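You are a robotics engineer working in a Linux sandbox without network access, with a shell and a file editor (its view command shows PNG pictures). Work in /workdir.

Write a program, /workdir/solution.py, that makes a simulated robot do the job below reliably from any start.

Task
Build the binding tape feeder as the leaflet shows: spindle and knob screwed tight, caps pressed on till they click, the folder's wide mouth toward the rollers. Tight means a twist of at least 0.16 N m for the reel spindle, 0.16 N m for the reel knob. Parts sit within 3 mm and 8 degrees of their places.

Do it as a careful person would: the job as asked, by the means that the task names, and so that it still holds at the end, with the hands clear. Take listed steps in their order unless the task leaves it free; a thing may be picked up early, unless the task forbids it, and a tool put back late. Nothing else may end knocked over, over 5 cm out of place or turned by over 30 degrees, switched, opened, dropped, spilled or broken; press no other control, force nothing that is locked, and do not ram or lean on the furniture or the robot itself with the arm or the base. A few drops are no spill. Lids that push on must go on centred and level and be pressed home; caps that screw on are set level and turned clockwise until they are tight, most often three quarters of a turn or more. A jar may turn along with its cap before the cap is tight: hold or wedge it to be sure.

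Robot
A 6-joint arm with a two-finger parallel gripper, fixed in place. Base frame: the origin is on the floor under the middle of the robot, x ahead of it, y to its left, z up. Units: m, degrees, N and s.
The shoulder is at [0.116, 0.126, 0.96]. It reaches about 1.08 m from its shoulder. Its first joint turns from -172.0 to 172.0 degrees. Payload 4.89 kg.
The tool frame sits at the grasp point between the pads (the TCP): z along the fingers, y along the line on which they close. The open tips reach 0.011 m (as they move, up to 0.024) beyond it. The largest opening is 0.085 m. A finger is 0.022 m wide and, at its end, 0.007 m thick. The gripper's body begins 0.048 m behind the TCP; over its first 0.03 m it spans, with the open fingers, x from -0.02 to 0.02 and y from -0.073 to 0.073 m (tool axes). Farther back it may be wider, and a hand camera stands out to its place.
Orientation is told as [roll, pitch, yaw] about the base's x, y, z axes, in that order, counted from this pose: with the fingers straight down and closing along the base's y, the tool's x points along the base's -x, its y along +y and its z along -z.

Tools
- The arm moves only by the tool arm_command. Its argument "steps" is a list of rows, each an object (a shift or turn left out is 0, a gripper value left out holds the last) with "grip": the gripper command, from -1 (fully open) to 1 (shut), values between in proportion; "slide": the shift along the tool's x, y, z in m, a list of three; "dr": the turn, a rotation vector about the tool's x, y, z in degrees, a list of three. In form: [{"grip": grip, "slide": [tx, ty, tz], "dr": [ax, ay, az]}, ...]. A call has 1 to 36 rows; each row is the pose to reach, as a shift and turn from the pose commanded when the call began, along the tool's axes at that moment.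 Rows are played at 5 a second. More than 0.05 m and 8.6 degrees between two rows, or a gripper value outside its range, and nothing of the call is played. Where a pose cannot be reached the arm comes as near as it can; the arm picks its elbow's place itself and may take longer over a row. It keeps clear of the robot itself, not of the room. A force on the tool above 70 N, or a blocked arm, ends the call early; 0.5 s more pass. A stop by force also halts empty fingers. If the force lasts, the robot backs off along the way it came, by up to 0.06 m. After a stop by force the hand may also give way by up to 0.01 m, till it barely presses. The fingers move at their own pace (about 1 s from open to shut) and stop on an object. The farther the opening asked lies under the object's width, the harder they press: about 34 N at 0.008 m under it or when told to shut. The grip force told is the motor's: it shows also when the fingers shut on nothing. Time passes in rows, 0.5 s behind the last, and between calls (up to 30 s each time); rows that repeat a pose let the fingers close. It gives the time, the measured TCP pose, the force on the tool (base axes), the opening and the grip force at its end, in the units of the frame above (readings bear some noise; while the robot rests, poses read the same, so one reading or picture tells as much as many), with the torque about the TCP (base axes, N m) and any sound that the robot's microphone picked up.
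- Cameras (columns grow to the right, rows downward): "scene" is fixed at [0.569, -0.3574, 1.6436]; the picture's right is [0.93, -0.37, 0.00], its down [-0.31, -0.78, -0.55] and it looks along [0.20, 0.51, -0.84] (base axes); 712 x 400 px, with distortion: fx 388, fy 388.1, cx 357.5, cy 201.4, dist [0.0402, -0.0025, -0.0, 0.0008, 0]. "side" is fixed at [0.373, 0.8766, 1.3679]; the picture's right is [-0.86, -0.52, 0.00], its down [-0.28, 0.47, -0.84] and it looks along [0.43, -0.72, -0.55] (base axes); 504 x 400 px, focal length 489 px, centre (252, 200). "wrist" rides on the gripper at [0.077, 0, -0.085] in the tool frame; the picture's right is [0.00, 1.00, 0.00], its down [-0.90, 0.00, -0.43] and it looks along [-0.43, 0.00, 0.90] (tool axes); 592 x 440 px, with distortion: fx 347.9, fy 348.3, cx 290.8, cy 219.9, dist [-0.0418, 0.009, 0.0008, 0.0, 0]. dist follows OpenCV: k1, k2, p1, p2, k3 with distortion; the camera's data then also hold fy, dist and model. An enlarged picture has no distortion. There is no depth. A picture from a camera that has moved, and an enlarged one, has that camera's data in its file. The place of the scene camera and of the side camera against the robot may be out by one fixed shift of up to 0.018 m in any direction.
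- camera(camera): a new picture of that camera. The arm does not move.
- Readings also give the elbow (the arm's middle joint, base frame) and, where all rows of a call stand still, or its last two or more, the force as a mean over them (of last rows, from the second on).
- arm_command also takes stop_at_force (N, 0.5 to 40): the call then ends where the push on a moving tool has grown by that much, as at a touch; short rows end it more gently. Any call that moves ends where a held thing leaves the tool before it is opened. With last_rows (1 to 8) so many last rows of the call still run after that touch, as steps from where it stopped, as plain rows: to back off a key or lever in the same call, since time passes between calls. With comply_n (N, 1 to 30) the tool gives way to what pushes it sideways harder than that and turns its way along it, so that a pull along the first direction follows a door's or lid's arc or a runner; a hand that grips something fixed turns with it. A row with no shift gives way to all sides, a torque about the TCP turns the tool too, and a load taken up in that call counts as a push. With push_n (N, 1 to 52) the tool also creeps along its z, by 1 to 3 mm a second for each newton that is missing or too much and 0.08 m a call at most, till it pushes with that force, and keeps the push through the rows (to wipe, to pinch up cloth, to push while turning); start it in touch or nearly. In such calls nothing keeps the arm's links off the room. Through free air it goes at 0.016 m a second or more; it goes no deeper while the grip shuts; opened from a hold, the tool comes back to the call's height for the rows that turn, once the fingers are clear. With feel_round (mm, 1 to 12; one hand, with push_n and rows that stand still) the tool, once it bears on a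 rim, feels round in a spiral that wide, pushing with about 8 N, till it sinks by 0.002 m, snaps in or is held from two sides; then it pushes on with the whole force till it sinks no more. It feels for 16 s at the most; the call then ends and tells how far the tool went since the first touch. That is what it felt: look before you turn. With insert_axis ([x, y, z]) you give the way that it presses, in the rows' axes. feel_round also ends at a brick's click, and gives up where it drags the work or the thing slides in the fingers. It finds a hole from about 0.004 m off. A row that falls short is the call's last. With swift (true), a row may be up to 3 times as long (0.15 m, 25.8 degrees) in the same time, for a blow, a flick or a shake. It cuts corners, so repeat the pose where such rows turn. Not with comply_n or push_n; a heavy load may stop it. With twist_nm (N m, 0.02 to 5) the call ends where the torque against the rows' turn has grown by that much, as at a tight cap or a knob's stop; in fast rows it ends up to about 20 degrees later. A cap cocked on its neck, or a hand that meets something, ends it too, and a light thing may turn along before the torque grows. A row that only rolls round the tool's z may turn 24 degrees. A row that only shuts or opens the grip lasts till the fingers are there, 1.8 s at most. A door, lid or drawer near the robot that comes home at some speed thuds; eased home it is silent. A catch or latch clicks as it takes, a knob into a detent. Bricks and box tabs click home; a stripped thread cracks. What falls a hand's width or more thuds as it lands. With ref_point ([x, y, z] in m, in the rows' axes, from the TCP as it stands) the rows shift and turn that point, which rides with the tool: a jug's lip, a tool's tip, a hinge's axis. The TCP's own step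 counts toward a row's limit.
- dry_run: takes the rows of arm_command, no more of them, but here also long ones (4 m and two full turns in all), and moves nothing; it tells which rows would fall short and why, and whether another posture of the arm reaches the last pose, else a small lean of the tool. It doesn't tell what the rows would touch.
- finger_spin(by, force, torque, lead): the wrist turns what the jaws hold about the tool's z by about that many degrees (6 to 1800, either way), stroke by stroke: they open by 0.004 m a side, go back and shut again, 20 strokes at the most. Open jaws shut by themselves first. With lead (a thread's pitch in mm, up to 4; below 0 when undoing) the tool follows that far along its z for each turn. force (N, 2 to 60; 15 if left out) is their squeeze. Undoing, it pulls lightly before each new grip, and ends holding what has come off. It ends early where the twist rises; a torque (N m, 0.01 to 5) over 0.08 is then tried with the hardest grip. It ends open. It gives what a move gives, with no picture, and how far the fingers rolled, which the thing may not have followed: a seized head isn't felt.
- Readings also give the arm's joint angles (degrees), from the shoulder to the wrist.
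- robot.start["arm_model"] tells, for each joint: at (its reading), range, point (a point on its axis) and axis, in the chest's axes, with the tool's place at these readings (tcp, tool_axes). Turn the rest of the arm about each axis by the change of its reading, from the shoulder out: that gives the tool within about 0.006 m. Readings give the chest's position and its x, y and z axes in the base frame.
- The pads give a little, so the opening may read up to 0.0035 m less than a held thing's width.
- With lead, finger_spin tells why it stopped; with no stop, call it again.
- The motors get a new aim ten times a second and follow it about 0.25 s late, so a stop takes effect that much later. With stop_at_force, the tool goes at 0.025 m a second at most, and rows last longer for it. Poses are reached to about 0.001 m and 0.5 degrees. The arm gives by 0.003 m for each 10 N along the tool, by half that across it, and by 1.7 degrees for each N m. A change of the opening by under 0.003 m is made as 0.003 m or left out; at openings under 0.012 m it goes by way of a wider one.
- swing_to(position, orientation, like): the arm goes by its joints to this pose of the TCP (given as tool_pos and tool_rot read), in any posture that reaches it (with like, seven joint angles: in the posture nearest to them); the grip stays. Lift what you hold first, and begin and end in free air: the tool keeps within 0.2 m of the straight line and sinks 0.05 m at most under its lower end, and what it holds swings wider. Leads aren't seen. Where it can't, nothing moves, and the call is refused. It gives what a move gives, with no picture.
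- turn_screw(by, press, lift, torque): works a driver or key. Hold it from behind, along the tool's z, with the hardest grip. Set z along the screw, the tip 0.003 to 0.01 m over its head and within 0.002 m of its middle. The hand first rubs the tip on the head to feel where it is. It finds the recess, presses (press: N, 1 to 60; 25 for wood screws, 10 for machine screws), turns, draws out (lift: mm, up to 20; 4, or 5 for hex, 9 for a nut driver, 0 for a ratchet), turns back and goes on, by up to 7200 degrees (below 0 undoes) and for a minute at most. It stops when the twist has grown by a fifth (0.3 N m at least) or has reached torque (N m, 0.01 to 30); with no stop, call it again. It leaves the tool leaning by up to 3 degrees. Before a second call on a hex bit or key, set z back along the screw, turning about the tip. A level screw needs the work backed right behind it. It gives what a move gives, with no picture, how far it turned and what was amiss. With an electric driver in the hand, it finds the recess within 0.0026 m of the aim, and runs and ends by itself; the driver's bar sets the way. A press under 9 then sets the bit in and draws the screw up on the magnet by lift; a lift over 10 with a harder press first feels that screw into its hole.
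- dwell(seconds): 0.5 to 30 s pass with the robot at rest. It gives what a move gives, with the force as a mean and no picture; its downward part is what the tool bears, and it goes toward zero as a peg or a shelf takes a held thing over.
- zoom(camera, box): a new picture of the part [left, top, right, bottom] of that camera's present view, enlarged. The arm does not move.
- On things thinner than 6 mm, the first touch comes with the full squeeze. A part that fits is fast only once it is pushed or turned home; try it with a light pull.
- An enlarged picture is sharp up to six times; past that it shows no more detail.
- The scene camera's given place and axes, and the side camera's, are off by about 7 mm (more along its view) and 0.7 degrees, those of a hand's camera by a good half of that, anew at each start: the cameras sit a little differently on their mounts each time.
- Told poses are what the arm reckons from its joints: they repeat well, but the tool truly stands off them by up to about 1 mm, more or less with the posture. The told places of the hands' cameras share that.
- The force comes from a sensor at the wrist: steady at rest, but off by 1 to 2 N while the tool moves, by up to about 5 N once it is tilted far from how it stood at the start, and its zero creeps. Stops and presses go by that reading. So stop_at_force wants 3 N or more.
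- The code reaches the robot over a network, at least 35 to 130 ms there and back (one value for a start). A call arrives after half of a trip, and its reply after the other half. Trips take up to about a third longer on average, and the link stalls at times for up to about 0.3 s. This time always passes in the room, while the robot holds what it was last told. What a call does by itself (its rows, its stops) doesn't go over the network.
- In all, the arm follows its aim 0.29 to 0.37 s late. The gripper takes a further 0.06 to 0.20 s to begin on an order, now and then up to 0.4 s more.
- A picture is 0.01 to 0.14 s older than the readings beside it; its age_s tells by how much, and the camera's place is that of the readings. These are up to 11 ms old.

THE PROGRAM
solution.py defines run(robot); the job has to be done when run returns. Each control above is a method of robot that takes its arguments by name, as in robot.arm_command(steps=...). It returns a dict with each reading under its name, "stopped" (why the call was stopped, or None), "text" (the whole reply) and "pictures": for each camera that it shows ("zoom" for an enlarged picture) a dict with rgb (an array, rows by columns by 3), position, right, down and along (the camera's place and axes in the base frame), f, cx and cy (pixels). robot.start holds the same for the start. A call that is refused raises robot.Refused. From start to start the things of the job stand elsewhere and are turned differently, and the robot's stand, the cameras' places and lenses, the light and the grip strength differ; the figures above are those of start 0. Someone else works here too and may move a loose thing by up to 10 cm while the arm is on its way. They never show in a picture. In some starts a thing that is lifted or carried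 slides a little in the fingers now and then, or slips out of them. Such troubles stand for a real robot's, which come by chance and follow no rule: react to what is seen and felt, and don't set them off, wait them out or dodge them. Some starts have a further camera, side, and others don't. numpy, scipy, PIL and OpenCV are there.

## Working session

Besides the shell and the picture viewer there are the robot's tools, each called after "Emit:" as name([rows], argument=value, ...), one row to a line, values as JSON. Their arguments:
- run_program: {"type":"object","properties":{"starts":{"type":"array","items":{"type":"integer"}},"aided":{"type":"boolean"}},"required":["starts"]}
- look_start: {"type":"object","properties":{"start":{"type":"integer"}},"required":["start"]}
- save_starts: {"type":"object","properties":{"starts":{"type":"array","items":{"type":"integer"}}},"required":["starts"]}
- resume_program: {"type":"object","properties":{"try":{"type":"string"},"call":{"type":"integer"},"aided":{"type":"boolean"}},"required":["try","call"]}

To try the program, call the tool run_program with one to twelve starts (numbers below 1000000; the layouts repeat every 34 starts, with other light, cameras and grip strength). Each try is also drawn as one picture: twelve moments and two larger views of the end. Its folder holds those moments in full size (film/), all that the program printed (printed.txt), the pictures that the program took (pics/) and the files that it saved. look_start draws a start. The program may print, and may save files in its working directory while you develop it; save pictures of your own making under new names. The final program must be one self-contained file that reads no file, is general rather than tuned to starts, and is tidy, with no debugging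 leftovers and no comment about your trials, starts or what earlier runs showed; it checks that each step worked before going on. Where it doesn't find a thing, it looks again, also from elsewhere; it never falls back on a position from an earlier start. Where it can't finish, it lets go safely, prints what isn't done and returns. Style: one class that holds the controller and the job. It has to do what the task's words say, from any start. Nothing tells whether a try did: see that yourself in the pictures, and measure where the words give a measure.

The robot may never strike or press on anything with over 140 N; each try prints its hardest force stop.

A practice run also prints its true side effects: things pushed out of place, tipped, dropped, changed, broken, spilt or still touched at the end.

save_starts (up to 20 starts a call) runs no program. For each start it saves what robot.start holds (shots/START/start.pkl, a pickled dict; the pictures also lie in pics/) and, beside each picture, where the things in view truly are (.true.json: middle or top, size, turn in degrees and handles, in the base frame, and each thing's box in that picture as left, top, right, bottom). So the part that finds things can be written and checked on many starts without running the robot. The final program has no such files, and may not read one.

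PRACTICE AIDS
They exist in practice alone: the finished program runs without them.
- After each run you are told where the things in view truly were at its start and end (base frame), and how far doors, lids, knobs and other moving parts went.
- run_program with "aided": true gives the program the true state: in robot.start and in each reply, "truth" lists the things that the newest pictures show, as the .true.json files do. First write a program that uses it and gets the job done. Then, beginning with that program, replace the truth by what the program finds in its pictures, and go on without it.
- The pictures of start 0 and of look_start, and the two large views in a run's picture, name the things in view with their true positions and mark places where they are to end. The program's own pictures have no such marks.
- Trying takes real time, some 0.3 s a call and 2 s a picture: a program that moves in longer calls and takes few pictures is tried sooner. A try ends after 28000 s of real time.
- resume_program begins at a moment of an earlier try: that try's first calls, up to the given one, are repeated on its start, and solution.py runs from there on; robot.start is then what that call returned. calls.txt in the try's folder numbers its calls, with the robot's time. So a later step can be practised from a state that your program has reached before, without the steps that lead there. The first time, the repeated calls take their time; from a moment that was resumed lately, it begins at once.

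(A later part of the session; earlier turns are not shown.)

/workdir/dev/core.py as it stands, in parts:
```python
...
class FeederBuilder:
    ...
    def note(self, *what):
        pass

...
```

```bash
cd /workdir && sed -n 860,1400p dev/core.py
```

```text
        grid = np.dstack(np.meshgrid(steps, steps, [0.0])).reshape(-1, 3)
        grid = grid[np.linalg.norm(grid, axis=1) < radius] + around
        grid[:, 2] = self.ground(grid)
        found = []
        for pose in view.search(part, resting_poses(part, fallen), grid, 20 if fallen else 6):
            pose = fit([view], part.shape, pose, (3, 3, 2, 8 * fallen, 8 * fallen, 8), (3, 2, 1))
            found.append((view.belief(part, pose), pose))
        return [(belief, pose) for belief, pose in found if belief > 0.45]

    def survey(self):
        """Finds the trays, and the parts that stand on them."""
        self.look_at(self.base[:3, 3], 0.55)
        trays, views = [], []
        for tray, _ in self.view().patches(GREEN, self.table + MAT, 0.01)[:2]:
            self.look_at(tray[:3, 3], 0.32)
            views.append((self.view_of_parts(), tray[:3, 3]))
            trays += views[-1][0].patches(GREEN, self.table + MAT, 0.03)[:1]
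        self.trays, self.loose = trays or self.trays, []
        for part in PARTS:
            wanted, poses = [step.part for step in STEPS[len(self.done):]].count(part), []
            found = [sighting for view, middle in views if wanted
                     for sighting in self.sightings(view, part, middle, 0.18)]
            for _, pose in sorted(found, key=score, reverse=True):
                if len(poses) < wanted and all(apart(pose, other) > 0.012 for other in poses):
                    poses.append(pose)
            self.loose += [(part, pose) for pose in poses]

    def confirm(self, part, first, guesses, yaw):
        """Checks sightings from a second side, which also tells their height and tilt."""
        self.look_at(place(guesses[0], part.shape.middle), yaw=yaw)
        views = [first, self.view_of_parts(place(guesses[0], part.shape.corners), 0.02)]
        best = 0.0, None
        for rise in np.array([0, -7, 9, 20, 35, 50]) * MM:
            for guess, tilt in product(guesses, (0, 8)):
                ray = place(guess, part.shape.middle) - first.eye[:3, 3]
                pose = fit(views, part.shape, shifted(guess, ray * rise / ray[2]),
                           (3, 3, 3, tilt, tilt, 8), (3, 2, 1, 0.6))
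                belief = np.mean([view.belief(part, pose) for view in views])
                self.note("  guess", rise / MM, tilt, belief, pose)
                # A tilt is believed only if the pictures speak clearly for it.
                best = max(best, (belief - 0.08 * (0.1 < tilt_of(pose) < 179.9), pose), key=score)
            if best[0] > 0.7:
                break
        self.note("confirmed", best[0])
        return best[1] if best[0] > 0.52 else None

    def find(self, part):
        """The pose of a loose part: looked for where it last was, then farther around."""
        known = [pose for other, pose in self.loose if other is part]
        if self.last_seen is not None:
            known.insert(0, self.last_seen)
        wider = known[:1] + [self.base] + [tray for tray, _ in self.trays]
        places = [(pose, 0.21, 0.13) for pose in known] + [(pose, 0.33, 0.25) for pose in wider]
        first_side, second_side = ((-40, 40), (40, -40), (-100, -20), (100, 20))[self.tries % 4]
        for near, height, radius in places:
            point = np.r_[near[:2, 3], self.table + MAT]
            self.look_at(point, height, first_side)
            view = self.view_of_parts()
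            found = self.sightings(view, part, point, radius)
            if self.tries or not found:
                found += self.sightings(view, part, point, radius, fallen=True)
            guesses = [pose for _, pose in sorted(found, key=score, reverse=True)]
            while guesses:
                middles = np.array([place(guess, part.shape.middle) for guess in guesses])
                same = np.linalg.norm(middles - middles[0], axis=1) < 0.02
                pose = self.confirm(part, view, list(compress(guesses, same))[:5], second_side)
                if pose is not None:
                    self.last_seen = pose
                    self.loose = [item for item in self.loose if apart(item[1], pose) > 0.012]
                    return pose
                guesses = list(compress(guesses, ~same))
        raise Setback(f"the {part.name} isn't to be seen")

    # ---- planning the hand's poses

    def obstacles(self, near, spare=0.0):
        """Points on everything known near a place, but for those within spare of it."""
        clouds = [place(self.base, self.built.points[::2])]
        clouds += [place(pose, part.shape.points[::2]) for part, pose in self.loose]
        for tray, sides in self.trays:
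            corners = (sides / 2 + 0.003) * [(-1, -1), (1, -1), (1, 1), (-1, 1), (-1, -1)]
            edge = np.linspace(corners[:-1], corners[1:], 60).reshape(-1, 2)
            clouds.append(place(tray, np.c_[edge, [TRAY_RIM] * len(edge)]))
        points = np.vstack(clouds)
        distance = np.linalg.norm(points[:, :2] - near[:2, 3], axis=1)
        return points[(distance < 0.25) & (distance > spare)]

    def easiest(self, options, width, opening, points, lift=FREE_HEIGHT):
        """Of the (cost, tool pose) options, the best that is in reach and clear of things, or None.

        The jaws go between the width and the opening (mm) there, and the tool rises by lift.
        """
        shut, wide, best = hand(round(width)), hand(round(opening)), (np.inf, None)
        for cost, tool in sorted(options, key=score):
            if cost >= best[0]:
                break
            if (leans_too_far(tool) or abs(wrist_roll(tool)) > MOST_ROLL or overreach(tool) > 0
                    or overreach(shifted(tool, lift * UP)) > 0.008
                    or wrist_at(tool)[2] < self.table + 0.095):
                continue
            corners = place(tool, np.vstack([shut.corners, wide.corners]))
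            below = (corners[:, 2] - self.ground(corners)).min() / MM
            beside = wide.distance(place(inverse(tool), points)) / MM
            if below > -1 and beside > -2:
                cost += 100 * max(0, 1.5 - below) + 30 * max(0, 6 - beside)
                cost += 0.3 * abs(wrist_roll(tool))
                best = min(best, (cost, tool), key=score)
        return best[1]

    def plan_grasp(self, part, pose, most_lean, spare=0.0):
        """The tool's pose for holding an upright part, as straight down as may be, or None."""
        yaws = yaw_of(pose) + np.array([0, 180]) if part is FOLDER else range(0, 360, 10)
        options = []
        for lean in range(0, most_lean + 1, 5):
            tips = part.low + 11 * np.sin(lean * DEGREE)
            crossing = (tips + part.high) / 2
            depth = (crossing - tips) * MM / np.cos(lean * DEGREE) - tip_length(part.width * MM)
            for yaw, pitch in product(yaws, {-lean, lean}) if tips < part.high - 2 else ():
                tool = tool_at(pose[:3, 3] + crossing * MM * UP, pitch=pitch, yaw=yaw)
                options.append((10 * lean, tool @ pose_at(depth * UP)))
        return self.easiest(options, part.width, part.width + JAW_ROOM, self.obstacles(pose, spare))

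    def plan_rescue(self, part, pose):
        """The tool's pose for holding a part however it lies, so as to stand it up, or None."""
        if part in (FOLDER, FOLDER_BY_ITS_ENDS):
            spins = (0, 180) if part is FOLDER else (90, 270)
        else:
            spins = range(0, 360, 30)
            toward = np.degrees(np.arctan2(pose[1, 2], pose[0, 2]))
            pose = pose_at(pose[:3, 3], pitch=tilt_of(pose), yaw=toward)
        options = []
        for spin, pitch in product(spins, range(-170, 171, 5)):
            grip = pose @ tool_at((part.low + part.high) / 2 * MM * UP, pitch=pitch, yaw=spin)
            if leans_too_far(grip):
                continue
            if part in REVERSIBLE:
                pitch = (pitch + 90) % 180 - 90
            cost = 10 * abs(pitch - np.clip(pitch, *PITCHES)) + 180 - tilt_of(grip) + abs(pitch)
            for across, depth in product((-6, -3, 0, 3, 6), (3.5, 6, 9)):
                offset = across * MM, 0, depth * MM - tip_length(part.width * MM)
                options.append((cost + 5 * abs(across) - 15 * depth, grip @ pose_at(offset)))
        points = np.vstack([self.obstacles(pose), place(pose, part.shape.points)])
        return self.easiest(options, part.width, part.width + JAW_ROOM, points)

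    def free_spot(self, radius):
        """The place on a tray that has the most room for a part, in easy reach if there is one."""
        best = (False, False, -np.inf), None
        for tray, sides in self.trays:
            for local in product(*(np.arange(-half, half, 0.01) for half in sides / 2)):
                spot = tray @ pose_at((*local, 0))
                room = min(*(sides / 2 - np.abs(local)), *(
                    apart(spot, pose) - part.shape.radius for part, pose in self.loose)) - radius
                if room > 0:
                    near = overreach(tool_at(spot[:3, 3] + 0.03 * UP)) < -0.01
                    best = max(best, ((room > 0.005, near, room), spot), key=score)
        return best[1]

    def plan_set_down(self):
        """The tool's pose with the held part on a tray, as upright as may be, or None.

        A part that can't be stood up at once is laid with its top toward the robot.
        """
        part, spot = self.held, self.free_spot(self.held.shape.radius)
        if spot is None:
            return None
        options = []
        for pitch, yaw in product(range(PITCHES[0], PITCHES[1] + 1, 5), range(0, 360, 15)):
            tool = tool_at(pitch=pitch, yaw=yaw)
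            pose = tool @ self.in_hand
            tilt = min(tilt_of(pose), 180 - tilt_of(pose)) if part in REVERSIBLE else tilt_of(pose)
            tool[:3, 3] = spot[:3, 3] - (*place(pose, part.shape.middle)[:2], self.lowest(tool))
            options.append((20 * tilt + 100 * pose[0, 2], tool))
        return self.easiest(options, part.width, part.width + 10, self.obstacles(spot))

    def plan_mount(self, step):
        """The tool's pose with the held part on its seat."""
        seat, options = self.seat_of(step), []
        for yaw in [0] if step.part is FOLDER else range(0, 360, 10):
            tool = seat @ pose_at(yaw=yaw) @ inverse(self.in_hand)
            options.append((0.6 * abs(wrist_roll(tool) - 110) * (step.fixing == "screw"), tool))
        points = self.obstacles(seat, 6.5 * MM)
        points = points[points[:, 2] > seat[2, 3] + 0.5 * MM]
        tool = self.easiest(options, step.part.width, step.part.width + 8, points,
                            (step.top - step.seat + 10) * MM)
        if tool is None:
            raise Setback(f"there is no way to bring the {step.part.name} to its place")
        return tool

    # ---- taking and carrying

    def measure(self, part, pose, spans):
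        """Fits a part to an enlarged picture from here; returns the support and the pose."""
        view = self.view(place(pose, part.shape.corners))
        pose = fit([view], part.shape, pose, (2, 2, 0, 0, 0, 0), spans)
        return view.support(part.shape, pose), pose

    def pick(self, part, pose, grasp):
        """Grips the part with the tool at that pose, and measures how it sits in the hand."""
        if grasp is None:
            raise Setback(f"there is no way to get at the {part.name}")
        self.jaws((part.width + JAW_ROOM) * MM)
        above = (place(pose, part.shape.corners)[:, 2].max() + 0.012 - self.lowest(grasp)) * UP
        self.travel(shifted(grasp, above))
        self.settle_aim()
        support, seen = self.measure(part, pose, (3, 1.5, 0.8, 0.5))
        if support < 0.45:
            raise Setback(f"the {part.name} is no longer where it was")
        grasp = shifted(grasp, (seen - pose)[:3, 3])
        self.move(shifted(grasp, above))
        if self.feel_to(grasp, 6, 0.003):
            raise Setback(f"the fingers met something on their way to the {part.name}")
        self.jaws(0)
        if abs(self.gap / MM - part.width + 1) > 4:
            raise Setback(f"the fingers missed the {part.name}")
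        self.first_support, seen = self.measure(part, seen, (2, 1, 0.6, 0.4))
        self.held, self.in_hand, self.grasp = part, inverse(self.tool) @ seen, grasp
        self.note("in hand", self.in_hand[:3, 3] / MM, self.first_support)

    def put_back(self):
        """Sets the held part down on a tray, or else where it was taken."""
        goal = self.plan_set_down()
        goal = self.grasp if goal is None else goal
        self.note("set down", goal, tilt_of(goal @ self.in_hand))
        self.travel(self.lifted(goal))
        self.feel_to(shifted(goal, -3 * MM * UP), 5, 0.003)
        self.last_seen = self.tool @ self.in_hand
        self.let_go()

    def fetch(self, step):
        """Takes the step's part; one that can't be held as it has to be is first set on a tray."""
        for _ in range(4):
            part, pose = step.part, self.find(step.part)
            if tilt_of(pose) < 0.1:
                grasp = self.plan_grasp(part, pose, 0 if step.fixing == "screw" else 45)
                if grasp is not None:
                    return self.pick(part, pose, grasp)
            if part is FOLDER and abs(pose[2, 1]) > 0.5:
                part = FOLDER_BY_ITS_ENDS
            self.pick(part, pose, self.plan_rescue(part, pose))
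            self.put_back()
        raise Setback(f"the {step.part.name} doesn't stand up")

    def check_hold(self):
        """Makes sure from a picture that the part sits in the fingers as when it was taken."""
        shape, pose = self.held.shape, self.tool @ self.in_hand
        view = self.view(place(pose, shape.corners))
        del view.blockers[1:]
        close, far = (fit([view], shape, pose, (1, 3, 0, 0, 0, 0), spans, view.eye[:3, :3])
                      for spans in ((1, 0.6, 0.4, 0.4), (4, 3, 2, 1, 0.6, 0.4, 0.4)))
        support, seen = max((view.support(shape, close), close),
                            (view.support(shape, far) - 0.1, far), key=score)
        self.note("hold", self.first_support, support, (seen - pose)[:3, 3] @ view.eye[:3, :3] / MM)
        if np.linalg.norm((seen - pose)[:3, 3]) > 0.6 * MM or support < 0.65 * self.first_support:
            raise Setback(f"the {self.held.name} has slid in the fingers")

    def carry(self, step):
        """Brings the held part just over its post, as the base now stands."""
        for _ in range(4):
            self.travel(self.lifted(self.plan_mount(step)))
            if self.track_base():
                break
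        else:
            raise Setback("the base doesn't stay in place")
        self.check_hold()
        goal = self.plan_mount(step)
        self.move(self.lifted(goal))
        if self.feel_to(shifted(goal, (step.top - step.seat + 4) * MM * UP), 6):
            raise Setback(f"the {step.part.name} met something over its post")

    # ---- fitting

    def height_over_seat(self, step):
        return (self.tool @ self.in_hand - self.seat_of(step))[2, 3]

    def push_down(self, step, beyond, force, pace):
        """Pushes the held part down its post, at most so far beyond its seat, with this force."""
        goal = shifted(self.aim, -(self.height_over_seat(step) + beyond) * UP)
        met = self.feel_to(goal, force, pace)
        self.note("lower", met, self.height_over_seat(step) / MM, (self.tool @ self.in_hand - self.seat_of(step))[:2, 3] / MM, self.reply["wrist_force"], self.reply.get("heard"))
        return met

    def lower(self, step):
        """Lowers the held part along its post till it bears on its seat, its thread or its catch."""
        rest = {"screw": 8.5, "press": 3.5, None: 2.5}[step.fixing] * MM
        for force in (5, 7, 10, 12):
            if not self.push_down(step, 5 * MM, force, 0.0015):
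                raise Setback(f"the {step.part.name} has missed its post")
            if self.height_over_seat(step) < rest:
                return
        raise Setback(f"the {step.part.name} doesn't go down on its post")

    def screw(self, step):
        """Runs the held part down its thread stroke by stroke, then tightens it."""
        width = step.part.width * MM
        lowest = self.tool[2, 3] - self.height_over_seat(step)
        self.held = None
        for _ in range(15):
            self.jaws(width - 3 * MM)
            self.move(shifted(self.aim, -np.clip(self.aim[2, 3] - lowest, 0, 0.7 * MM) * UP))
            home = self.roll(wrist_roll(self.aim) + 110, twist_nm=0.1)
            self.note("stroke", home, wrist_roll(self.tool), self.reply["wrist_force"], self.reply["wrist_torque"], self.gap, self.reply["grip_force"], self.reply.get("heard"))
            self.jaws(width + 8 * MM)
            self.roll(wrist_roll(self.aim) - (30 if home else 110))
            if home:
                break
        self.tighten(step)

    def tighten(self, step):
        """Turns on in small steps till the twist, read at rest, is well over what counts as tight.

        It doesn't stop on the torque, since the hand turns back a little after such a stop.
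        """
        zero, twists, firmest = self.reply["wrist_torque"][2], [0.0], 0.0
        self.jaws(0)
        while firmest < FIRM_TWIST and len(twists) < 40:
            self.follow([self.aim @ pose_at(yaw=2)] * 2)
            twists.append(self.reply["wrist_torque"][2] - zero)
            firmest = np.mean(sorted(twists)[-2:])
        self.note("tight", zero, np.array(twists))
        if firmest < LEAST_TWIST:
            raise Setback(f"the {step.part.name} doesn't get tight")

    def press(self, step):
        """Presses the held cap down till it clicks."""
        for force in (12, 22, 30):
            if not self.has_clicked():
                self.push_down(step, force * 0.6 * MM, force, 0.001)
        if not self.has_clicked():
            raise Setback("the cap doesn't click")

    def has_clicked(self):
        return "snap" in self.heard or "click" in self.heard

    def on_post(self, step):
        """Where the step's part is on its post, seated or not, as seen from here; else None."""
        self.track_base()
        shape = step.part.shape
        guesses = [self.seat_of(step, height) for height in np.arange(step.seat, step.top + 1, 4)]
        view = self.view_of_parts(np.vstack([place(guess, shape.corners) for guess in guesses]))
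        poses = [fit([view], shape, guess, (0.2, 0.2, 3, 0, 0, 4), (2, 1, 0.6)) for guess in guesses]
        belief, pose = max(((view.belief(step.part, pose), pose) for pose in poses), key=score)
        self.note("on post", belief, (pose - guesses[0])[:3, 3] / MM, yaw_of(pose) - yaw_of(guesses[0]))
        return pose if belief > 0.5 else None

    def is_seated(self, step, pose):
        return pose is not None and abs(pose - self.seat_of(step))[2, 3] < 2 * MM

    # ---- the job

    def note(self, *what):
        pass

    def get_bearings(self):
        self.base = None
        self.find_base()
        self.calibrate()
        self.survey()

    def free_hand(self):
        if self.held:
            self.put_back()
        else:
            self.let_go()

    def take_stock(self, step):
        """Looks everything over after a setback; returns the part's pose if it is on its post."""
        self.free_hand()
        self.find_base()
        self.survey()
        self.look_at(self.seat_of(step, step.top)[:3, 3], yaw=30 * (-1) ** self.tries)
        return self.on_post(step)

    def assemble(self, step):
        """Does one step of the leaflet, or what is left of it, and checks it."""
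        pose = self.take_stock(step) if self.tries else None
        if step.fixing or not self.is_seated(step, pose):
            if pose is None:
                self.draw_base_in()
                self.fetch(step)
                self.carry(step)
            else:
                self.pick(step.part, pose, self.plan_grasp(step.part, pose, 0, 6.5 * MM))
            self.lower(step)
            if step.fixing == "screw":
                self.screw(step)
            elif step.fixing == "press":
                self.press(step)
            self.let_go()
            if not self.is_seated(step, self.on_post(step)):
                raise Setback(f"the {step.part.name} isn't on its seat")
        self.done.append(step)
        self.built = self.built.joined(step.part.shape, np.r_[step.site, step.seat] * MM)
        self.last_seen, self.heard = None, ""

    def attempt(self, action, *arguments):
        """Tries an action till it works; tells whether it did."""
        for self.tries in range(MOST_TRIES):
            try:
                action(*arguments)
                return True
            except (Setback, self.robot.Refused) as setback:
                print(f"Setback: {setback}.")
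        return False

    def withdraw(self):
        """Leaves the hand empty and clear of the feeder."""
        self.free_hand()
        self.move(shifted(self.aim, (-0.1, 0, 0.1)))

    def build(self):
        if self.attempt(self.get_bearings):
            for step in STEPS:
                if not self.attempt(self.assemble, step):
                    break
        self.attempt(self.withdraw)
        left = [step.part.name for step in STEPS[len(self.done):]]
        print("Not fitted: " + ", ".join(left) + "." if left else "The feeder is built.")


def run(robot):
    FeederBuilder(robot).build()
```

```bash
cd /workdir && cat dev/wrap.py dev/drops.py dev/lg.sh dev/brief.sh dev/dbg.py dev/ed.py; cat solution.py; ls runs | tail -20; ls runs/020_start68
```

```text
"""Logging wrapper for development."""
import sys, time, pickle, traceback, functools
import numpy as np, cv2
import core
np.set_printoptions(precision=2,suppress=True,linewidth=200)
def fmt(x):
    if isinstance(x,(float,np.floating)): return '%.3g'%x if abs(x)<100 else '%.1f'%x
    if isinstance(x,np.ndarray) and x.shape==(4,4): return '<%s yaw%.1f up%s>'%((x[:3,3]*1e3).round(1),core.yaw_of(x),x[:3,2].round(2))
    if isinstance(x,core.Part): return x.name
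    if isinstance(x,core.Step): return x.part.name+str(x.site)
    if isinstance(x,(tuple,list)): return '('+','.join(fmt(y) for y in x)+')'
    if isinstance(x,core.View): return 'V%d'%x.n
    if isinstance(x,core.Shape): return 'shape'
    return str(x)
class Proxy:
    def __init__(s,r,log): s.r=r; s.log=log; s.n=0; s.start=r.start; s.Refused=r.Refused; s.t=0; s.pic=None; s.pics={}
    def __getattr__(s,k):
        f=getattr(s.r,k)
        def g(**kw):
            s.n+=1
            try: r=f(**kw)
            except s.Refused as e:
                s.log('   #%d %s REFUSED %s'%(s.n,k,e)); raise
            s.t=r.get('time_s',s.t)
            if 'tool_pos' in r:
                o={a:b for a,b in kw.items() if a not in('steps','position','orientation','like')}
                s.log('   #%d t%.0f %s n%d %s pos%s rot%s F%s T%s gap%.1f/%.0f %s %s'%(s.n,s.t,k[:5],len(kw.get('steps',())),o or '',r['tool_pos'],r['tool_rot'],r['wrist_force'],r['wrist_torque'],r['finger_gap']*1e3,r['grip_force'],r.get('heard') or '',(r.get('stopped') or '')[:160]))
            else:
                s.pic=list(r['pictures'].values())[0]; s.truth=r.get('truth')
            return r
        return g
def run(robot,hook=None):
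    F=open('log.txt','w')
    def log(x): F.write(x+'\n'); F.flush()
    P=Proxy(robot,log); B=core.FeederBuilder; views={}
    def trace(name):
        f=getattr(B,name)
        @functools.wraps(f)
        def g(self,*a,**k):
            t=time.process_time()
            try: r=f(self,*a,**k)
            except core.Setback as e: log('%s%s !! %s'%(name,fmt(a),e)); raise
            log('%s%s -> %s  [%.1fs]'%(name,fmt(a[:2]),fmt(r),time.process_time()-t)); return r
        setattr(B,name,g)
    for n in 'fit_base spot_base calibrate sightings confirm find plan_grasp plan_rescue plan_set_down measure pick plan_mount assemble put_back survey'.split():
        if hasattr(B,n): trace(n)
    v0=B.view
    def view(self,*a,**k):
        v=v0(self,*a,**k); v.n=P.n
        views[P.n]=dict({k:x for k,x in P.pic.items() if k!='rgb'},tool=self.tool,gap=self.gap,eye=v.eye.copy(),cast=self.cast.copy(),base=self.base,held=self.held and self.held.name,in_hand=self.in_hand,done=len(self.done),truth=P.truth,fits=[])
        log('   #%d view f%.0f'%(P.n,P.pic['f'])); return v
    B.view=view
    f0=core.fit
    def fit(vs,shape,pose,*a,**k):
        r=f0(vs,shape,pose,*a,**k)
        name=([p.name for p in core.PARTS if p.shape is shape]+['base'])[0]
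        for v in vs: views[v.n]['fits'].append((name,pose,r,v.eye))
        return r
    core.fit=fit
    B.note=lambda self,*a: log('NOTE '+' '.join(fmt(x) for x in a))
    core.print=lambda *a: (log('PRINT '+' '.join(map(str,a))),print(*a))
    t=time.time()
    try:
        b=B(P)
        (hook or B.build)(b)
    except Exception:
        log(traceback.format_exc()); print(traceback.format_exc()[-150:])
    finally:
        pickle.dump(views,open('views.pkl','wb'))
        print('sim %.0fs real %.0fs calls %d'%(P.t,time.time()-t,P.n))
"""Practice: the real job, but the jaws are opened on purpose during some carries."""
import numpy as np, core, wrap
from core import *
def make(plan_for):
    def hook(b):
        key=int(abs(b.robot.start['tool_pos'][0]*1e4+b.robot.start['joint angles'][0]*77+b.lens['f']*100))
        rng=np.random.default_rng(key); plan=plan_for(rng); b.note('plan',key,str(plan))
        carry=b.carry
        def dropping(step):
            k=len(b.done)
            if k in plan:
                lean=plan.pop(k); b.rise()
                goal=b.lifted(b.plan_mount(step)); path=[b.lifted(p) for p in b.way_to(goal,0.025)]
                n=max(1,int(rng.uniform(0.15,1.05)*len(path))); path=path[:n]
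                if lean:
                    b.follow(path); a=angles_of(b.aim)
                    for s in (1,-1):
                        t=b.lifted(tool_at(b.aim[:3,3],pitch=s*lean,yaw=a[2]))
                        if overreach(t)<0: b.travel(t); break
                    path=[b.aim]
                else:
                    b.follow(path[:-3]); path=path[-3:]
                rows=[dict(slide=(inverse(b.aim)@p)[:3,3].tolist(),dr=Rotation.from_matrix((inverse(b.aim)@p)[:3,:3]).as_rotvec(degrees=True).tolist(),grip=float(1-2*(b.gap+.01)/.085)) for p in path]
                b.held=None; r=b.robot.arm_command(steps=rows); b.aim=path[-1]; b.take(r); b.last_seen=b.tool
                b.note('DROPPED',step.part,lean,b.tool); b.robot.dwell(seconds=1)
                raise Setback('DROP '+step.part.name)
            carry(step)
        b.carry=dropping
        b.build()
    return lambda robot: wrap.run(robot,hook)
#!/bin/bash
# compact log of a run
grep -v '^   #' /workdir/runs/$1*/log.txt | grep -v '^sightings\|^plan_mount\|^confirm(\|^measure\|^pick.*None\|NOTE stroke False\|^put_back\|^assemble.*None\|NOTE   guess\|^fit_base\|^spot_base\|^assemble.*!!\|^pick.*!!' | sed 's/ up\[0\. 0\. 1\.\]//g; s/^plan_grasp([^>]*>)/grasp/; s/^plan_rescue([^>]*>)/rescue/; s/^NOTE //' | cut -c1-190
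#!/bin/bash
# one block per start: setbacks and extremes
for d in /workdir/runs/$1*; do echo "== $(basename $d): $(grep -c '^assemble.*None' $d/log.txt) steps; $(grep PRINT $d/log.txt | sed 's/PRINT //; s/Setback: //' | tr '\n' ' ' | cut -c1-700)"; grep -A8 Traceback $d/log.txt | tail -4; done
import sys; sys.path.insert(0,'/workdir/dev')
import pickle,numpy as np,cv2,time,json
np.set_printoptions(precision=2,suppress=True,linewidth=200)
def draw(rgb,view,items,scale=1.0,gamma=0.75):
    im=(255*(rgb/255.)**gamma).astype(np.uint8)
    im=cv2.resize(im,None,fx=scale,fy=scale,interpolation=cv2.INTER_CUBIC if scale>1 else cv2.INTER_AREA)
    for shape,pose in items:
        P,n,w=view.outline(shape,pose); ok=view.shows(P)
        for (u,v),o in zip(view.project(P),ok):
            if abs(u)<3000 and abs(v)<3000: cv2.circle(im,(int(((u+.5)*scale-.5)*8),int(((v+.5)*scale-.5)*8)),6,(0,255,255) if o else (255,0,0),-1,cv2.LINE_AA,3)
    return im
def sheet(ims,cols,f='/workdir/dev/m.png'):
    h=max(i.shape[0] for i in ims); w=max(i.shape[1] for i in ims)
    W=np.zeros((h*((len(ims)+cols-1)//cols),w*cols,3),np.uint8)
    for k,i in enumerate(ims): W[h*(k//cols):h*(k//cols)+i.shape[0],w*(k%cols):w*(k%cols)+i.shape[1]]=i
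    cv2.imwrite(f,W[...,::-1])
import glob,core
from core import *
BY={p.name:p for p in PARTS}
def load(run,n):
    run=glob.glob('/workdir/runs/%s*'%run)[0]
    if run not in _C: _C[run]=pickle.load(open(run+'/views.pkl','rb'))
    d=_C[run][n]; fs=sorted((f for f in glob.glob(run+'/pics/*.png') if '/000_' not in f),key=lambda f:int(f.split('/')[-1].split('_')[0])); ks=sorted(_C[run]); f=fs[ks.index(n)-len(ks)]
    pic=dict(d,rgb=cv2.imread(f)[...,::-1].copy())
    v=View(pic,d['eye'] if 'eye' in d else camera_pose(pic)@d['correction'],d['cast'],[(hand(round(d['gap']*1e3)),d['tool'])]); v.d=d; v.rgb=pic['rgb']; v.n=n
    return v
_C={}
def builder(v):
    b=FeederBuilder.__new__(FeederBuilder); d=v.d
    b.base=d['base']; b.held=BY.get(d['held']); b.in_hand=d['in_hand']; b.tool=d['tool']; b.gap=d['gap']; b.done=STEPS[:d['done']]; b.cast=d['cast']; b.view=lambda *a,**k: v
    b.built=BASE
    for st in b.done: b.built=b.built.joined(st.part.shape,np.r_[st.site,st.seat]*MM)
    if b.held: v.blockers.append((b.held.shape,b.tool@b.in_hand))
    return b
def show(run,ns,cols=2,scale=1.2,f='/workdir/dev/m.png',k=-1):
    ims=[]
    for n in ns:
        v=load(run,n); items=[]
        if v.d['fits'] and k is not None:
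            name,p0,p,eye=v.d['fits'][k]; v.eye=eye; items=[(BASE if name=='base' else BY[name].shape,p)]
            if name=='base' and v.d['base'] is not None:
                items=[(builder(v).built,p)]
        im=draw(v.rgb,v,items,scale); cv2.putText(im,str(n),(5,20),0,.7,(255,255,0),2); ims.append(im)
    sheet(ims,cols,f)
if __name__=='__main__':
    show(sys.argv[1],[int(x) for x in sys.argv[2].split(',')],*[t(x) for t,x in zip((int,float),sys.argv[3:])])
class Ed:
    def __init__(s,p='/workdir/dev/core.py'): s.p=p; s.s=open(p).read()
    def rep(s,a,b,n=1):
        assert s.s.count(a)==n,(s.s.count(a),a); s.s=s.s.replace(a,b)
    def between(s,a,b,new):
        assert s.s.count(a)==1,(s.s.count(a),a); i=s.s.index(a); j=s.s.index(b,i+1); s.s=s.s[:i]+new+s.s[j:]
    def __enter__(s): return s
    def __exit__(s,t,*a):
        if t is None: compile(s.s,s.p,'exec'); open(s.p,'w').write(s.s)
import sys; sys.path.insert(0,'/workdir/dev')
import drops
run = drops.make(lambda rng: {k: int(rng.choice([0, 0, 45])) if k not in (2, 4) else 0 for k in range(11)})
018_start38
018_start40
018_start41
018_start42
018_start44
018_start46
018_start47
018_start48
018_start51
018_start52
019_start36
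019_start38
019_start40
019_start41
019_start42
019_start51
020_start68
020_start70
020_start76
020_start83
calls.txt
film
film.png
log.txt
pics
printed.txt
solution.py
views.pkl
```

```bash
cd /workdir && cat > dev/final.py <<'E'
"""core.py without the notes -> solution.py"""
import re
s=open('/workdir/dev/core.py').read()
s=s.replace('''    def note(self, *what):
        pass

''','')
s=''.join(l for l in s.splitlines(True) if 'self.note(' not in l)
compile(s,'x','exec')
open('/workdir/solution.py','w').write(s)
print([ (i+1,len(l)) for i,l in enumerate(s.splitlines()) if len(l)>100])
E
python3 dev/final.py; dev/lg.sh 020_start68 | tail -120
```

```text
[(204, 102), (236, 101), (317, 101), (385, 102), (414, 101), (427, 102), (838, 102), (1134, 101), (1189, 101)]
in hand [-0.57 -0.03 26.11] 0.8
plan_set_down() -> <[834.1 431.3 780.6] yaw120.0 up[-0.13  0.22 -0.97]>  [0.3s]
set down <[834.1 431.3 780.6] yaw120.0 up[-0.13  0.22 -0.97]> 0.0996
confirmed 0.888
find(cap) -> <[831.  437.6 754.1] yaw-177.6 up[-0.03  0.    1.  ]>  [7.8s]
rescue -> <[830.4 437.6 780.3] yaw179.9 up[ 0.03 -0.   -1.  ]>  [3.5s]
in hand [-0.31  0.05 26.41] 1
plan_set_down() -> <[830.7 436.5 780.8] yaw-165.0 up[ 0.  0. -1.]>  [0.3s]
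set down <[830.7 436.5 780.8] yaw-165.0 up[ 0.  0. -1.]> 0.26
confirmed 0.964
find(cap) -> <[830.4 436.5 754.2] yaw0.7>  [9.1s]
grasp -> <[830.4 436.5 780.5] yaw-160.0 up[ 0.  0. -1.]>  [0.2s]
in hand [-0.56  0.1  26.58] 0.966
hold 0.966 0.964 [-0.04 -0.04 -0.  ]
lower True 0.544 [0.32 0.03] (-1.2,0,0.8) None
lower True -0.555 [-0.03  0.28] (-0.3,0,0.8) snap
on post 1 [ 0.03  0.12 -0.09] 0.531
confirmed 0.959
find(cap) -> <[794.2 -97.9 754.7] yaw-3.7>  [0.8s]
grasp -> <[794.2 -97.9 781. ] yaw180.0 up[ 0.  0. -1.]>  [0.1s]
in hand [-0.13  0.28 26.37] 0.495
DROPPED cap 0 <[886.   78.4 886.3] yaw-177.9 up[-0. -0. -1.]>
PRINT Setback: DROP cap.
survey() -> None  [4.0s]
on post 0.0125 [-0.03 -0.12  5.63] 0.0251
confirmed 0.668
find(cap) -> <[863.2  34.8 748.7] yaw131.3 up[-0.25 -0.05  0.97]>  [24.1s]
rescue -> None  [16.8s]
PRINT Setback: there is no way to get at the cap.
survey() -> None  [4.4s]
on post 0.00782 [ 0.05 -0.03  6.53] -0.00504
confirmed 0.543
find(cap) -> <[875.6 126.6 820.7] yaw143.3 up[-0.3  -0.08  0.95]>  [19.9s]
rescue -> <[873.1 125.9 841.1] yaw-164.9 up[ 0.06  0.01 -1.  ]>  [0.3s]
in hand [-0.67  0.26 20.68] 0.495
plan_set_down() -> <[832.8 432.  780.6] yaw120.0 up[-0.13  0.22 -0.97]>  [0.4s]
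set down <[832.8 432.  780.6] yaw120.0 up[-0.13  0.22 -0.97]> 0.229
PRINT Setback: the cap doesn't lift.
survey() -> None  [4.0s]
on post 0.00915 [-0.01  0.06 -1.38] -3.51e-05
confirmed 0.623
find(cap) -> <[872.6 124.5 816.7] yaw-2.0>  [16.1s]
grasp -> <[872.6 124.5 843. ] yaw180.0 up[ 0.  0. -1.]>  [0.2s]
in hand [ 0.86  0.14 26.46] 0.911
PRINT Setback: the cap doesn't lift.
survey() -> None  [4.2s]
on post 0.00938 [ 0.05 -0.05  4.44] -0.00175
confirmed 0.733
find(cap) -> <[864.9  37.4 756.5] yaw23.1 up[-0.83 -0.56 -0.09]>  [22.6s]
rescue -> <[849.1  26.7 772.7] yaw34.0 up[ 0.68  0.46 -0.57]>  [4.0s]
in hand [-2.67 -0.71 25.37] 0.89
plan_set_down() -> <[813.8 432.5 780.5] yaw-165.0 up[ 0.55  0.15 -0.82]>  [0.3s]
set down <[813.8 432.5 780.5] yaw-165.0 up[ 0.55  0.15 -0.82]> 4.87
confirmed 0.977
find(cap) -> <[829.5 436.5 757. ] yaw1.3>  [11.2s]
grasp -> <[829.5 436.5 783.3] yaw-160.0 up[ 0.  0. -1.]>  [0.2s]
in hand [-0.06  0.12 25.86] 0.956
hold 0.956 0.812 [-0.09  0.11 -0.  ]
lower True 8.36 [ 0.55 -0.42] (-1.1,-0.7,1) None
lower True 8.26 [ 0.75 -0.52] (-1,-0.7,1.6) None
lower True 8.26 [ 0.94 -0.52] (-1.3,-0.5,1.3) None
lower True 8.16 [ 1.03 -0.53] (-1.3,-0.6,2.4) None
PRINT Setback: the cap doesn't go down on its post.
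plan_set_down() -> <[830.6 436.2 780.3] yaw-165.0 up[ 0.  0. -1.]>  [0.3s]
set down <[830.6 436.2 780.3] yaw-165.0 up[ 0.  0. -1.]> 0.283
survey() -> None  [4.6s]
on post 0.0101 [-0.01 -0.09  1.74] -0.0515
confirmed 0.917
find(cap) -> <[830.8 436.7 756.5] yaw-109.1 up[-0.01 -0.02  1.  ]>  [8.6s]
rescue -> <[830.6 436.2 780.2] yaw-115.8 up[ 0.01  0.02 -1.  ]>  [2.0s]
in hand [-0.07  0.04 23.61] 0.922
plan_set_down() -> <[831.2 436.  778.6] yaw-165.0 up[ 0.  0. -1.]>  [0.3s]
set down <[831.2 436.  778.6] yaw-165.0 up[ 0.  0. -1.]> 0.148
confirmed 0.913
find(cap) -> <[831.2 435.9 756.2] yaw-6.7 up[ 0.01 -0.02  1.  ]>  [9.7s]
rescue -> <[831.4 435.3 782.4] yaw-160.4 up[-0.01  0.02 -1.  ]>  [3.3s]
in hand [ 0.   -0.03 26.51] 1
plan_set_down() -> <[831.2 436.1 780.9] yaw-165.0 up[ 0.  0. -1.]>  [0.3s]
set down <[831.2 436.1 780.9] yaw-165.0 up[ 0.  0. -1.]> 0.0966
confirmed 0.974
find(cap) -> <[830.8 435.6 756.4] yaw1.7>  [9.5s]
grasp -> <[830.8 435.6 782.7] yaw-160.0 up[ 0.  0. -1.]>  [0.2s]
in hand [-0.13 -0.16 26.47] 1
hold 1 0.917 [0.4  0.02 0.  ]
lower True 7.85 [0.27 0.38] (-0.4,-0.7,1) None
lower True 7.75 [0.57 0.38] (-0.4,-0.6,1.4) None
lower True 7.75 [0.71 0.37] (-1.1,-0.8,1.2) None
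lower True 7.75 [0.61 0.27] (-0.9,-0.6,1.5) None
PRINT Setback: the cap doesn't go down on its post.
plan_set_down() -> <[831.1 436.2 780.9] yaw-165.0 up[ 0.  0. -1.]>  [0.3s]
set down <[831.1 436.2 780.9] yaw-165.0 up[ 0.  0. -1.]> 0.1
survey() -> None  [4.1s]
on post 0.00769 [-0.02  0.02  4.26] 0.01
confirmed 1
find(cap) -> <[829.7 436.3 756.5] yaw-1.9>  [9.3s]
grasp -> <[829.7 436.3 782.8] yaw-160.0 up[ 0.  0. -1.]>  [0.2s]
in hand [-0.14  0.09 26.07] 1
hold 1 1 [ 0.03  0.07 -0.  ]
lower True 8.05 [0.45 0.65] (-0.5,-0.5,1.2) None
lower True 7.95 [0.61 0.55] (-0.4,-0.6,1.4) None
lower True 7.95 [0.61 0.65] (-0.8,-0.2,1.4) None
lower True 7.85 [0.79 0.65] (-0.8,-0.3,1.5) None
PRINT Setback: the cap doesn't go down on its post.
plan_set_down() -> <[831.1 435.7 780.5] yaw-165.0 up[ 0.  0. -1.]>  [0.3s]
set down <[831.1 435.7 780.5] yaw-165.0 up[ 0.  0. -1.]> 0.141
survey() -> None  [4.4s]
on post 0.00887 [ 0.02  0.09 -0.83] -0.00816
confirmed 0.993
find(cap) -> <[831.1 435.2 756.5] yaw0.1>  [5.7s]
grasp -> <[831.1 435.2 782.7] yaw-160.0 up[ 0.  0. -1.]>  [0.1s]
in hand [ 0.31  0.13 26.38] 1
hold 1 0.959 [-0.1  -0.03 -0.  ]
lower True 8.14 [0.42 0.17] (-1,-0.2,1) None
lower True 8.14 [0.72 0.17] (-0.5,0,1.4) None
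lower True 8.14 [0.91 0.26] (-1.3,-0.1,0.8) None
lower True 8.14 [0.61 0.26] (-1,-0.6,1) None
PRINT Setback: the cap doesn't go down on its post.
plan_set_down() -> <[831.5 436.4 780.8] yaw-165.0 up[ 0.  0. -1.]>  [0.3s]
set down <[831.5 436.4 780.8] yaw-165.0 up[ 0.  0. -1.]> 0.2
PRINT Not fitted: cap, folder.
```

Emit:
run_program(starts=[1,2])

```text
start 1: the program ran to its end; ended at 939 s after 492 calls; force stops 0; side effects: none; picture: runs/021_start1/film.png
truly, at the start (base frame, m): feeder base middle [0.864, 0.128, 0.786], turned -90.0 degrees; nylon bush middle [0.788, -0.073, 0.759], turned -90.0 degrees; lower disc middle [0.856, 0.481, 0.767], turned -91.0 degrees; binding tape roll middle [0.754, 0.408, 0.765], turned -91.0 degrees; upper disc middle [0.852, 0.331, 0.762], turned -91.0 degrees; guide roller middle [0.888, -0.214, 0.768], turned -90.0 degrees; guide roller middle [0.888, -0.274, 0.768], turned -90.0 degrees; tape folder middle [0.788, -0.145, 0.779], turned -90.0 degrees; reel spindle middle [0.888, -0.074, 0.792], turned -90.0 degrees; reel knob middle [0.888, -0.144, 0.763], turned -90.0 degrees; roller cap middle [0.788, -0.223, 0.76], turned -90.0 degrees; roller cap middle [0.788, -0.278, 0.76], turned -90.0 degrees
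truly, at the end (base frame, m): feeder base middle [0.864, 0.128, 0.786], turned -90.0 degrees; nylon bush middle [0.864, 0.18, 0.783], turned -75.0 degrees; lower disc middle [0.864, 0.18, 0.799], turned -111.0 degrees; binding tape roll middle [0.864, 0.18, 0.8], turned -111.0 degrees; upper disc middle [0.864, 0.179, 0.818], turned -102.0 degrees; guide roller middle [0.84, 0.088, 0.801], turned -71.0 degrees; guide roller middle [0.89, 0.1, 0.801], turned -99.0 degrees; tape folder middle [0.872, 0.041, 0.788], turned -90.0 degrees; reel spindle middle [0.864, 0.18, 0.801], turned 37.0 degrees; reel knob middle [0.864, 0.18, 0.836], turned -170.0 degrees; roller cap middle [0.89, 0.1, 0.82], turned -68.0 degrees; roller cap middle [0.84, 0.088, 0.82], turned -67.0 degrees; roller tray middle [0.833, -0.178, 0.756], turned -90.0 degrees; tape feeder leaflet middle [1.135, 0.115, 0.883], turned -90.0 degrees; reel tray middle [0.814, 0.407, 0.756], turned -91.0 degrees
truly, parts that move: sewing pedal turns from 0 (shut) to 11 (open) degrees: -0 at the start, -0 to -0 on the way, -0 at the end; iron heat dial turns from 0 (shut) to 270 (open) degrees: 0 at the start, 0 to 0 on the way, 0 at the end
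Setback: the bush is no longer where it was.
The feeder is built.

start 2: the program ran to its end; ended at 749 s after 412 calls; force stops 0; side effects: none; picture: runs/021_start2/film.png
truly, at the start (base frame, m): feeder base middle [0.869, 0.168, 0.786], turned -100.0 degrees; nylon bush middle [0.781, -0.022, 0.759], turned -90.0 degrees; lower disc middle [0.859, 0.54, 0.767], turned -91.0 degrees; binding tape roll middle [0.757, 0.467, 0.765], turned -91.0 degrees; upper disc middle [0.856, 0.39, 0.762], turned -91.0 degrees; guide roller middle [0.88, -0.163, 0.768], turned -90.0 degrees; guide roller middle [0.88, -0.223, 0.768], turned -90.0 degrees; tape folder middle [0.781, -0.094, 0.779], turned -90.0 degrees; reel spindle middle [0.881, -0.023, 0.792], turned -90.0 degrees; reel knob middle [0.881, -0.093, 0.763], turned -90.0 degrees; roller cap middle [0.78, -0.172, 0.76], turned -90.0 degrees; roller cap middle [0.78, -0.227, 0.76], turned -90.0 degrees; roller tray middle [0.826, -0.127, 0.756], turned -90.0 degrees
truly, at the end (base frame, m): feeder base middle [0.869, 0.168, 0.786], turned -100.0 degrees; nylon bush middle [0.878, 0.219, 0.783], turned -41.0 degrees; lower disc middle [0.877, 0.22, 0.799], turned -112.0 degrees; binding tape roll middle [0.877, 0.219, 0.8], turned -104.0 degrees; upper disc middle [0.878, 0.22, 0.818], turned -111.0 degrees; guide roller middle [0.838, 0.133, 0.801], turned -71.0 degrees; guide roller middle [0.889, 0.136, 0.801], turned -119.0 degrees; tape folder middle [0.862, 0.081, 0.788], turned -100.0 degrees; reel spindle middle [0.878, 0.219, 0.801], turned 36.0 degrees; reel knob middle [0.878, 0.219, 0.836], turned 48.0 degrees; roller cap middle [0.89, 0.136, 0.82], turned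 -65.0 degrees; roller cap middle [0.838, 0.133, 0.82], turned -65.0 degrees; roller tray middle [0.826, -0.127, 0.756], turned -90.0 degrees; tape feeder leaflet middle [1.135, 0.165, 0.883], turned -90.0 degrees; reel tray middle [0.817, 0.466, 0.756], turned -91.0 degrees
truly, parts that move: sewing pedal turns from 0 (shut) to 11 (open) degrees: -0 at the start, -0 to -0 on the way, -0 at the end; iron heat dial turns from 0 (shut) to 270 (open) degrees: 0 at the start, 0 to 0 on the way, 0 at the end
The feeder is built.
```

```bash
cd /workdir && cp solution.py dev/sol_021.py; grep -n 'view f\|^find(cap)\|DROPPED cap\|^confirm(' runs/020_start68/log.txt | tail -90 | cut -c1-150 | awk '/view/{printf "%s ", $2; next}{print}' | cut -c1-200 | tail -32
```

```text
2316:confirm(cap,V981) -> <[875.6 126.6 820.7] yaw143.3 up[-0.3  -0.08  0.95]>  [3.6s]
2317:find(cap) -> <[875.6 126.6 820.7] yaw143.3 up[-0.3  -0.08  0.95]>  [19.9s]
#988 #992 #1001 #1003 #1005 #1007 #1009 #1010 #1013 #1015 2428:confirm(cap,V1013) -> <[872.6 124.5 816.7] yaw-2.0 up[0. 0. 1.]>  [2.7s]
2429:find(cap) -> <[872.6 124.5 816.7] yaw-2.0 up[0. 0. 1.]>  [16.1s]
#1020 #1024 #1033 #1035 #1037 #1039 #1041 #1042 #1044 #1046 2499:confirm(cap,V1044) -> <[864.9  37.4 756.5] yaw23.1 up[-0.83 -0.56 -0.09]>  [0.6s]
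2500:find(cap) -> <[864.9  37.4 756.5] yaw23.1 up[-0.83 -0.56 -0.09]>  [22.6s]
#1052 #1056 #1065 #1067 2543:confirm(cap,V1065) -> <[829.5 436.5 757. ] yaw1.3 up[0. 0. 1.]>  [0.6s]
2544:find(cap) -> <[829.5 436.5 757. ] yaw1.3 up[0. 0. 1.]>  [11.2s]
#1072 #1076 #1079 #1080 #1094 #1096 #1098 #1100 #1102 #1103 #1105 #1107 2634:confirm(cap,V1105) -> <[830.8 436.7 756.5] yaw-109.1 up[-0.01 -0.02  1.  ]>  [0.5s]
2635:find(cap) -> <[830.8 436.7 756.5] yaw-109.1 up[-0.01 -0.02  1.  ]>  [8.6s]
#1112 #1116 #1124 #1126 2676:confirm(cap,V1124) -> <[831.2 435.9 756.2] yaw-6.7 up[ 0.01 -0.02  1.  ]>  [0.7s]
2677:find(cap) -> <[831.2 435.9 756.2] yaw-6.7 up[ 0.01 -0.02  1.  ]>  [9.7s]
#1131 #1135 #1143 #1145 2718:confirm(cap,V1143) -> <[830.8 435.6 756.4] yaw1.7 up[0. 0. 1.]>  [0.6s]
2719:find(cap) -> <[830.8 435.6 756.4] yaw1.7 up[0. 0. 1.]>  [9.5s]
#1150 #1154 #1157 #1158 #1172 #1174 #1176 #1178 #1180 #1181 #1183 #1185 2809:confirm(cap,V1183) -> <[829.7 436.3 756.5] yaw-1.9 up[0. 0. 1.]>  [0.6s]
2810:find(cap) -> <[829.7 436.3 756.5] yaw-1.9 up[0. 0. 1.]>  [9.3s]
#1190 #1194 #1197 #1198 #1212 #1214 #1216 #1218 #1220 #1221 #1224 #1226 2901:confirm(cap,V1224) -> <[831.1 435.2 756.5] yaw0.1 up[0. 0. 1.]>  [0.5s]
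2902:find(cap) -> <[831.1 435.2 756.5] yaw0.1 up[0. 0. 1.]>  [5.7s]
#1231 #1235 #1238 #1239 
```

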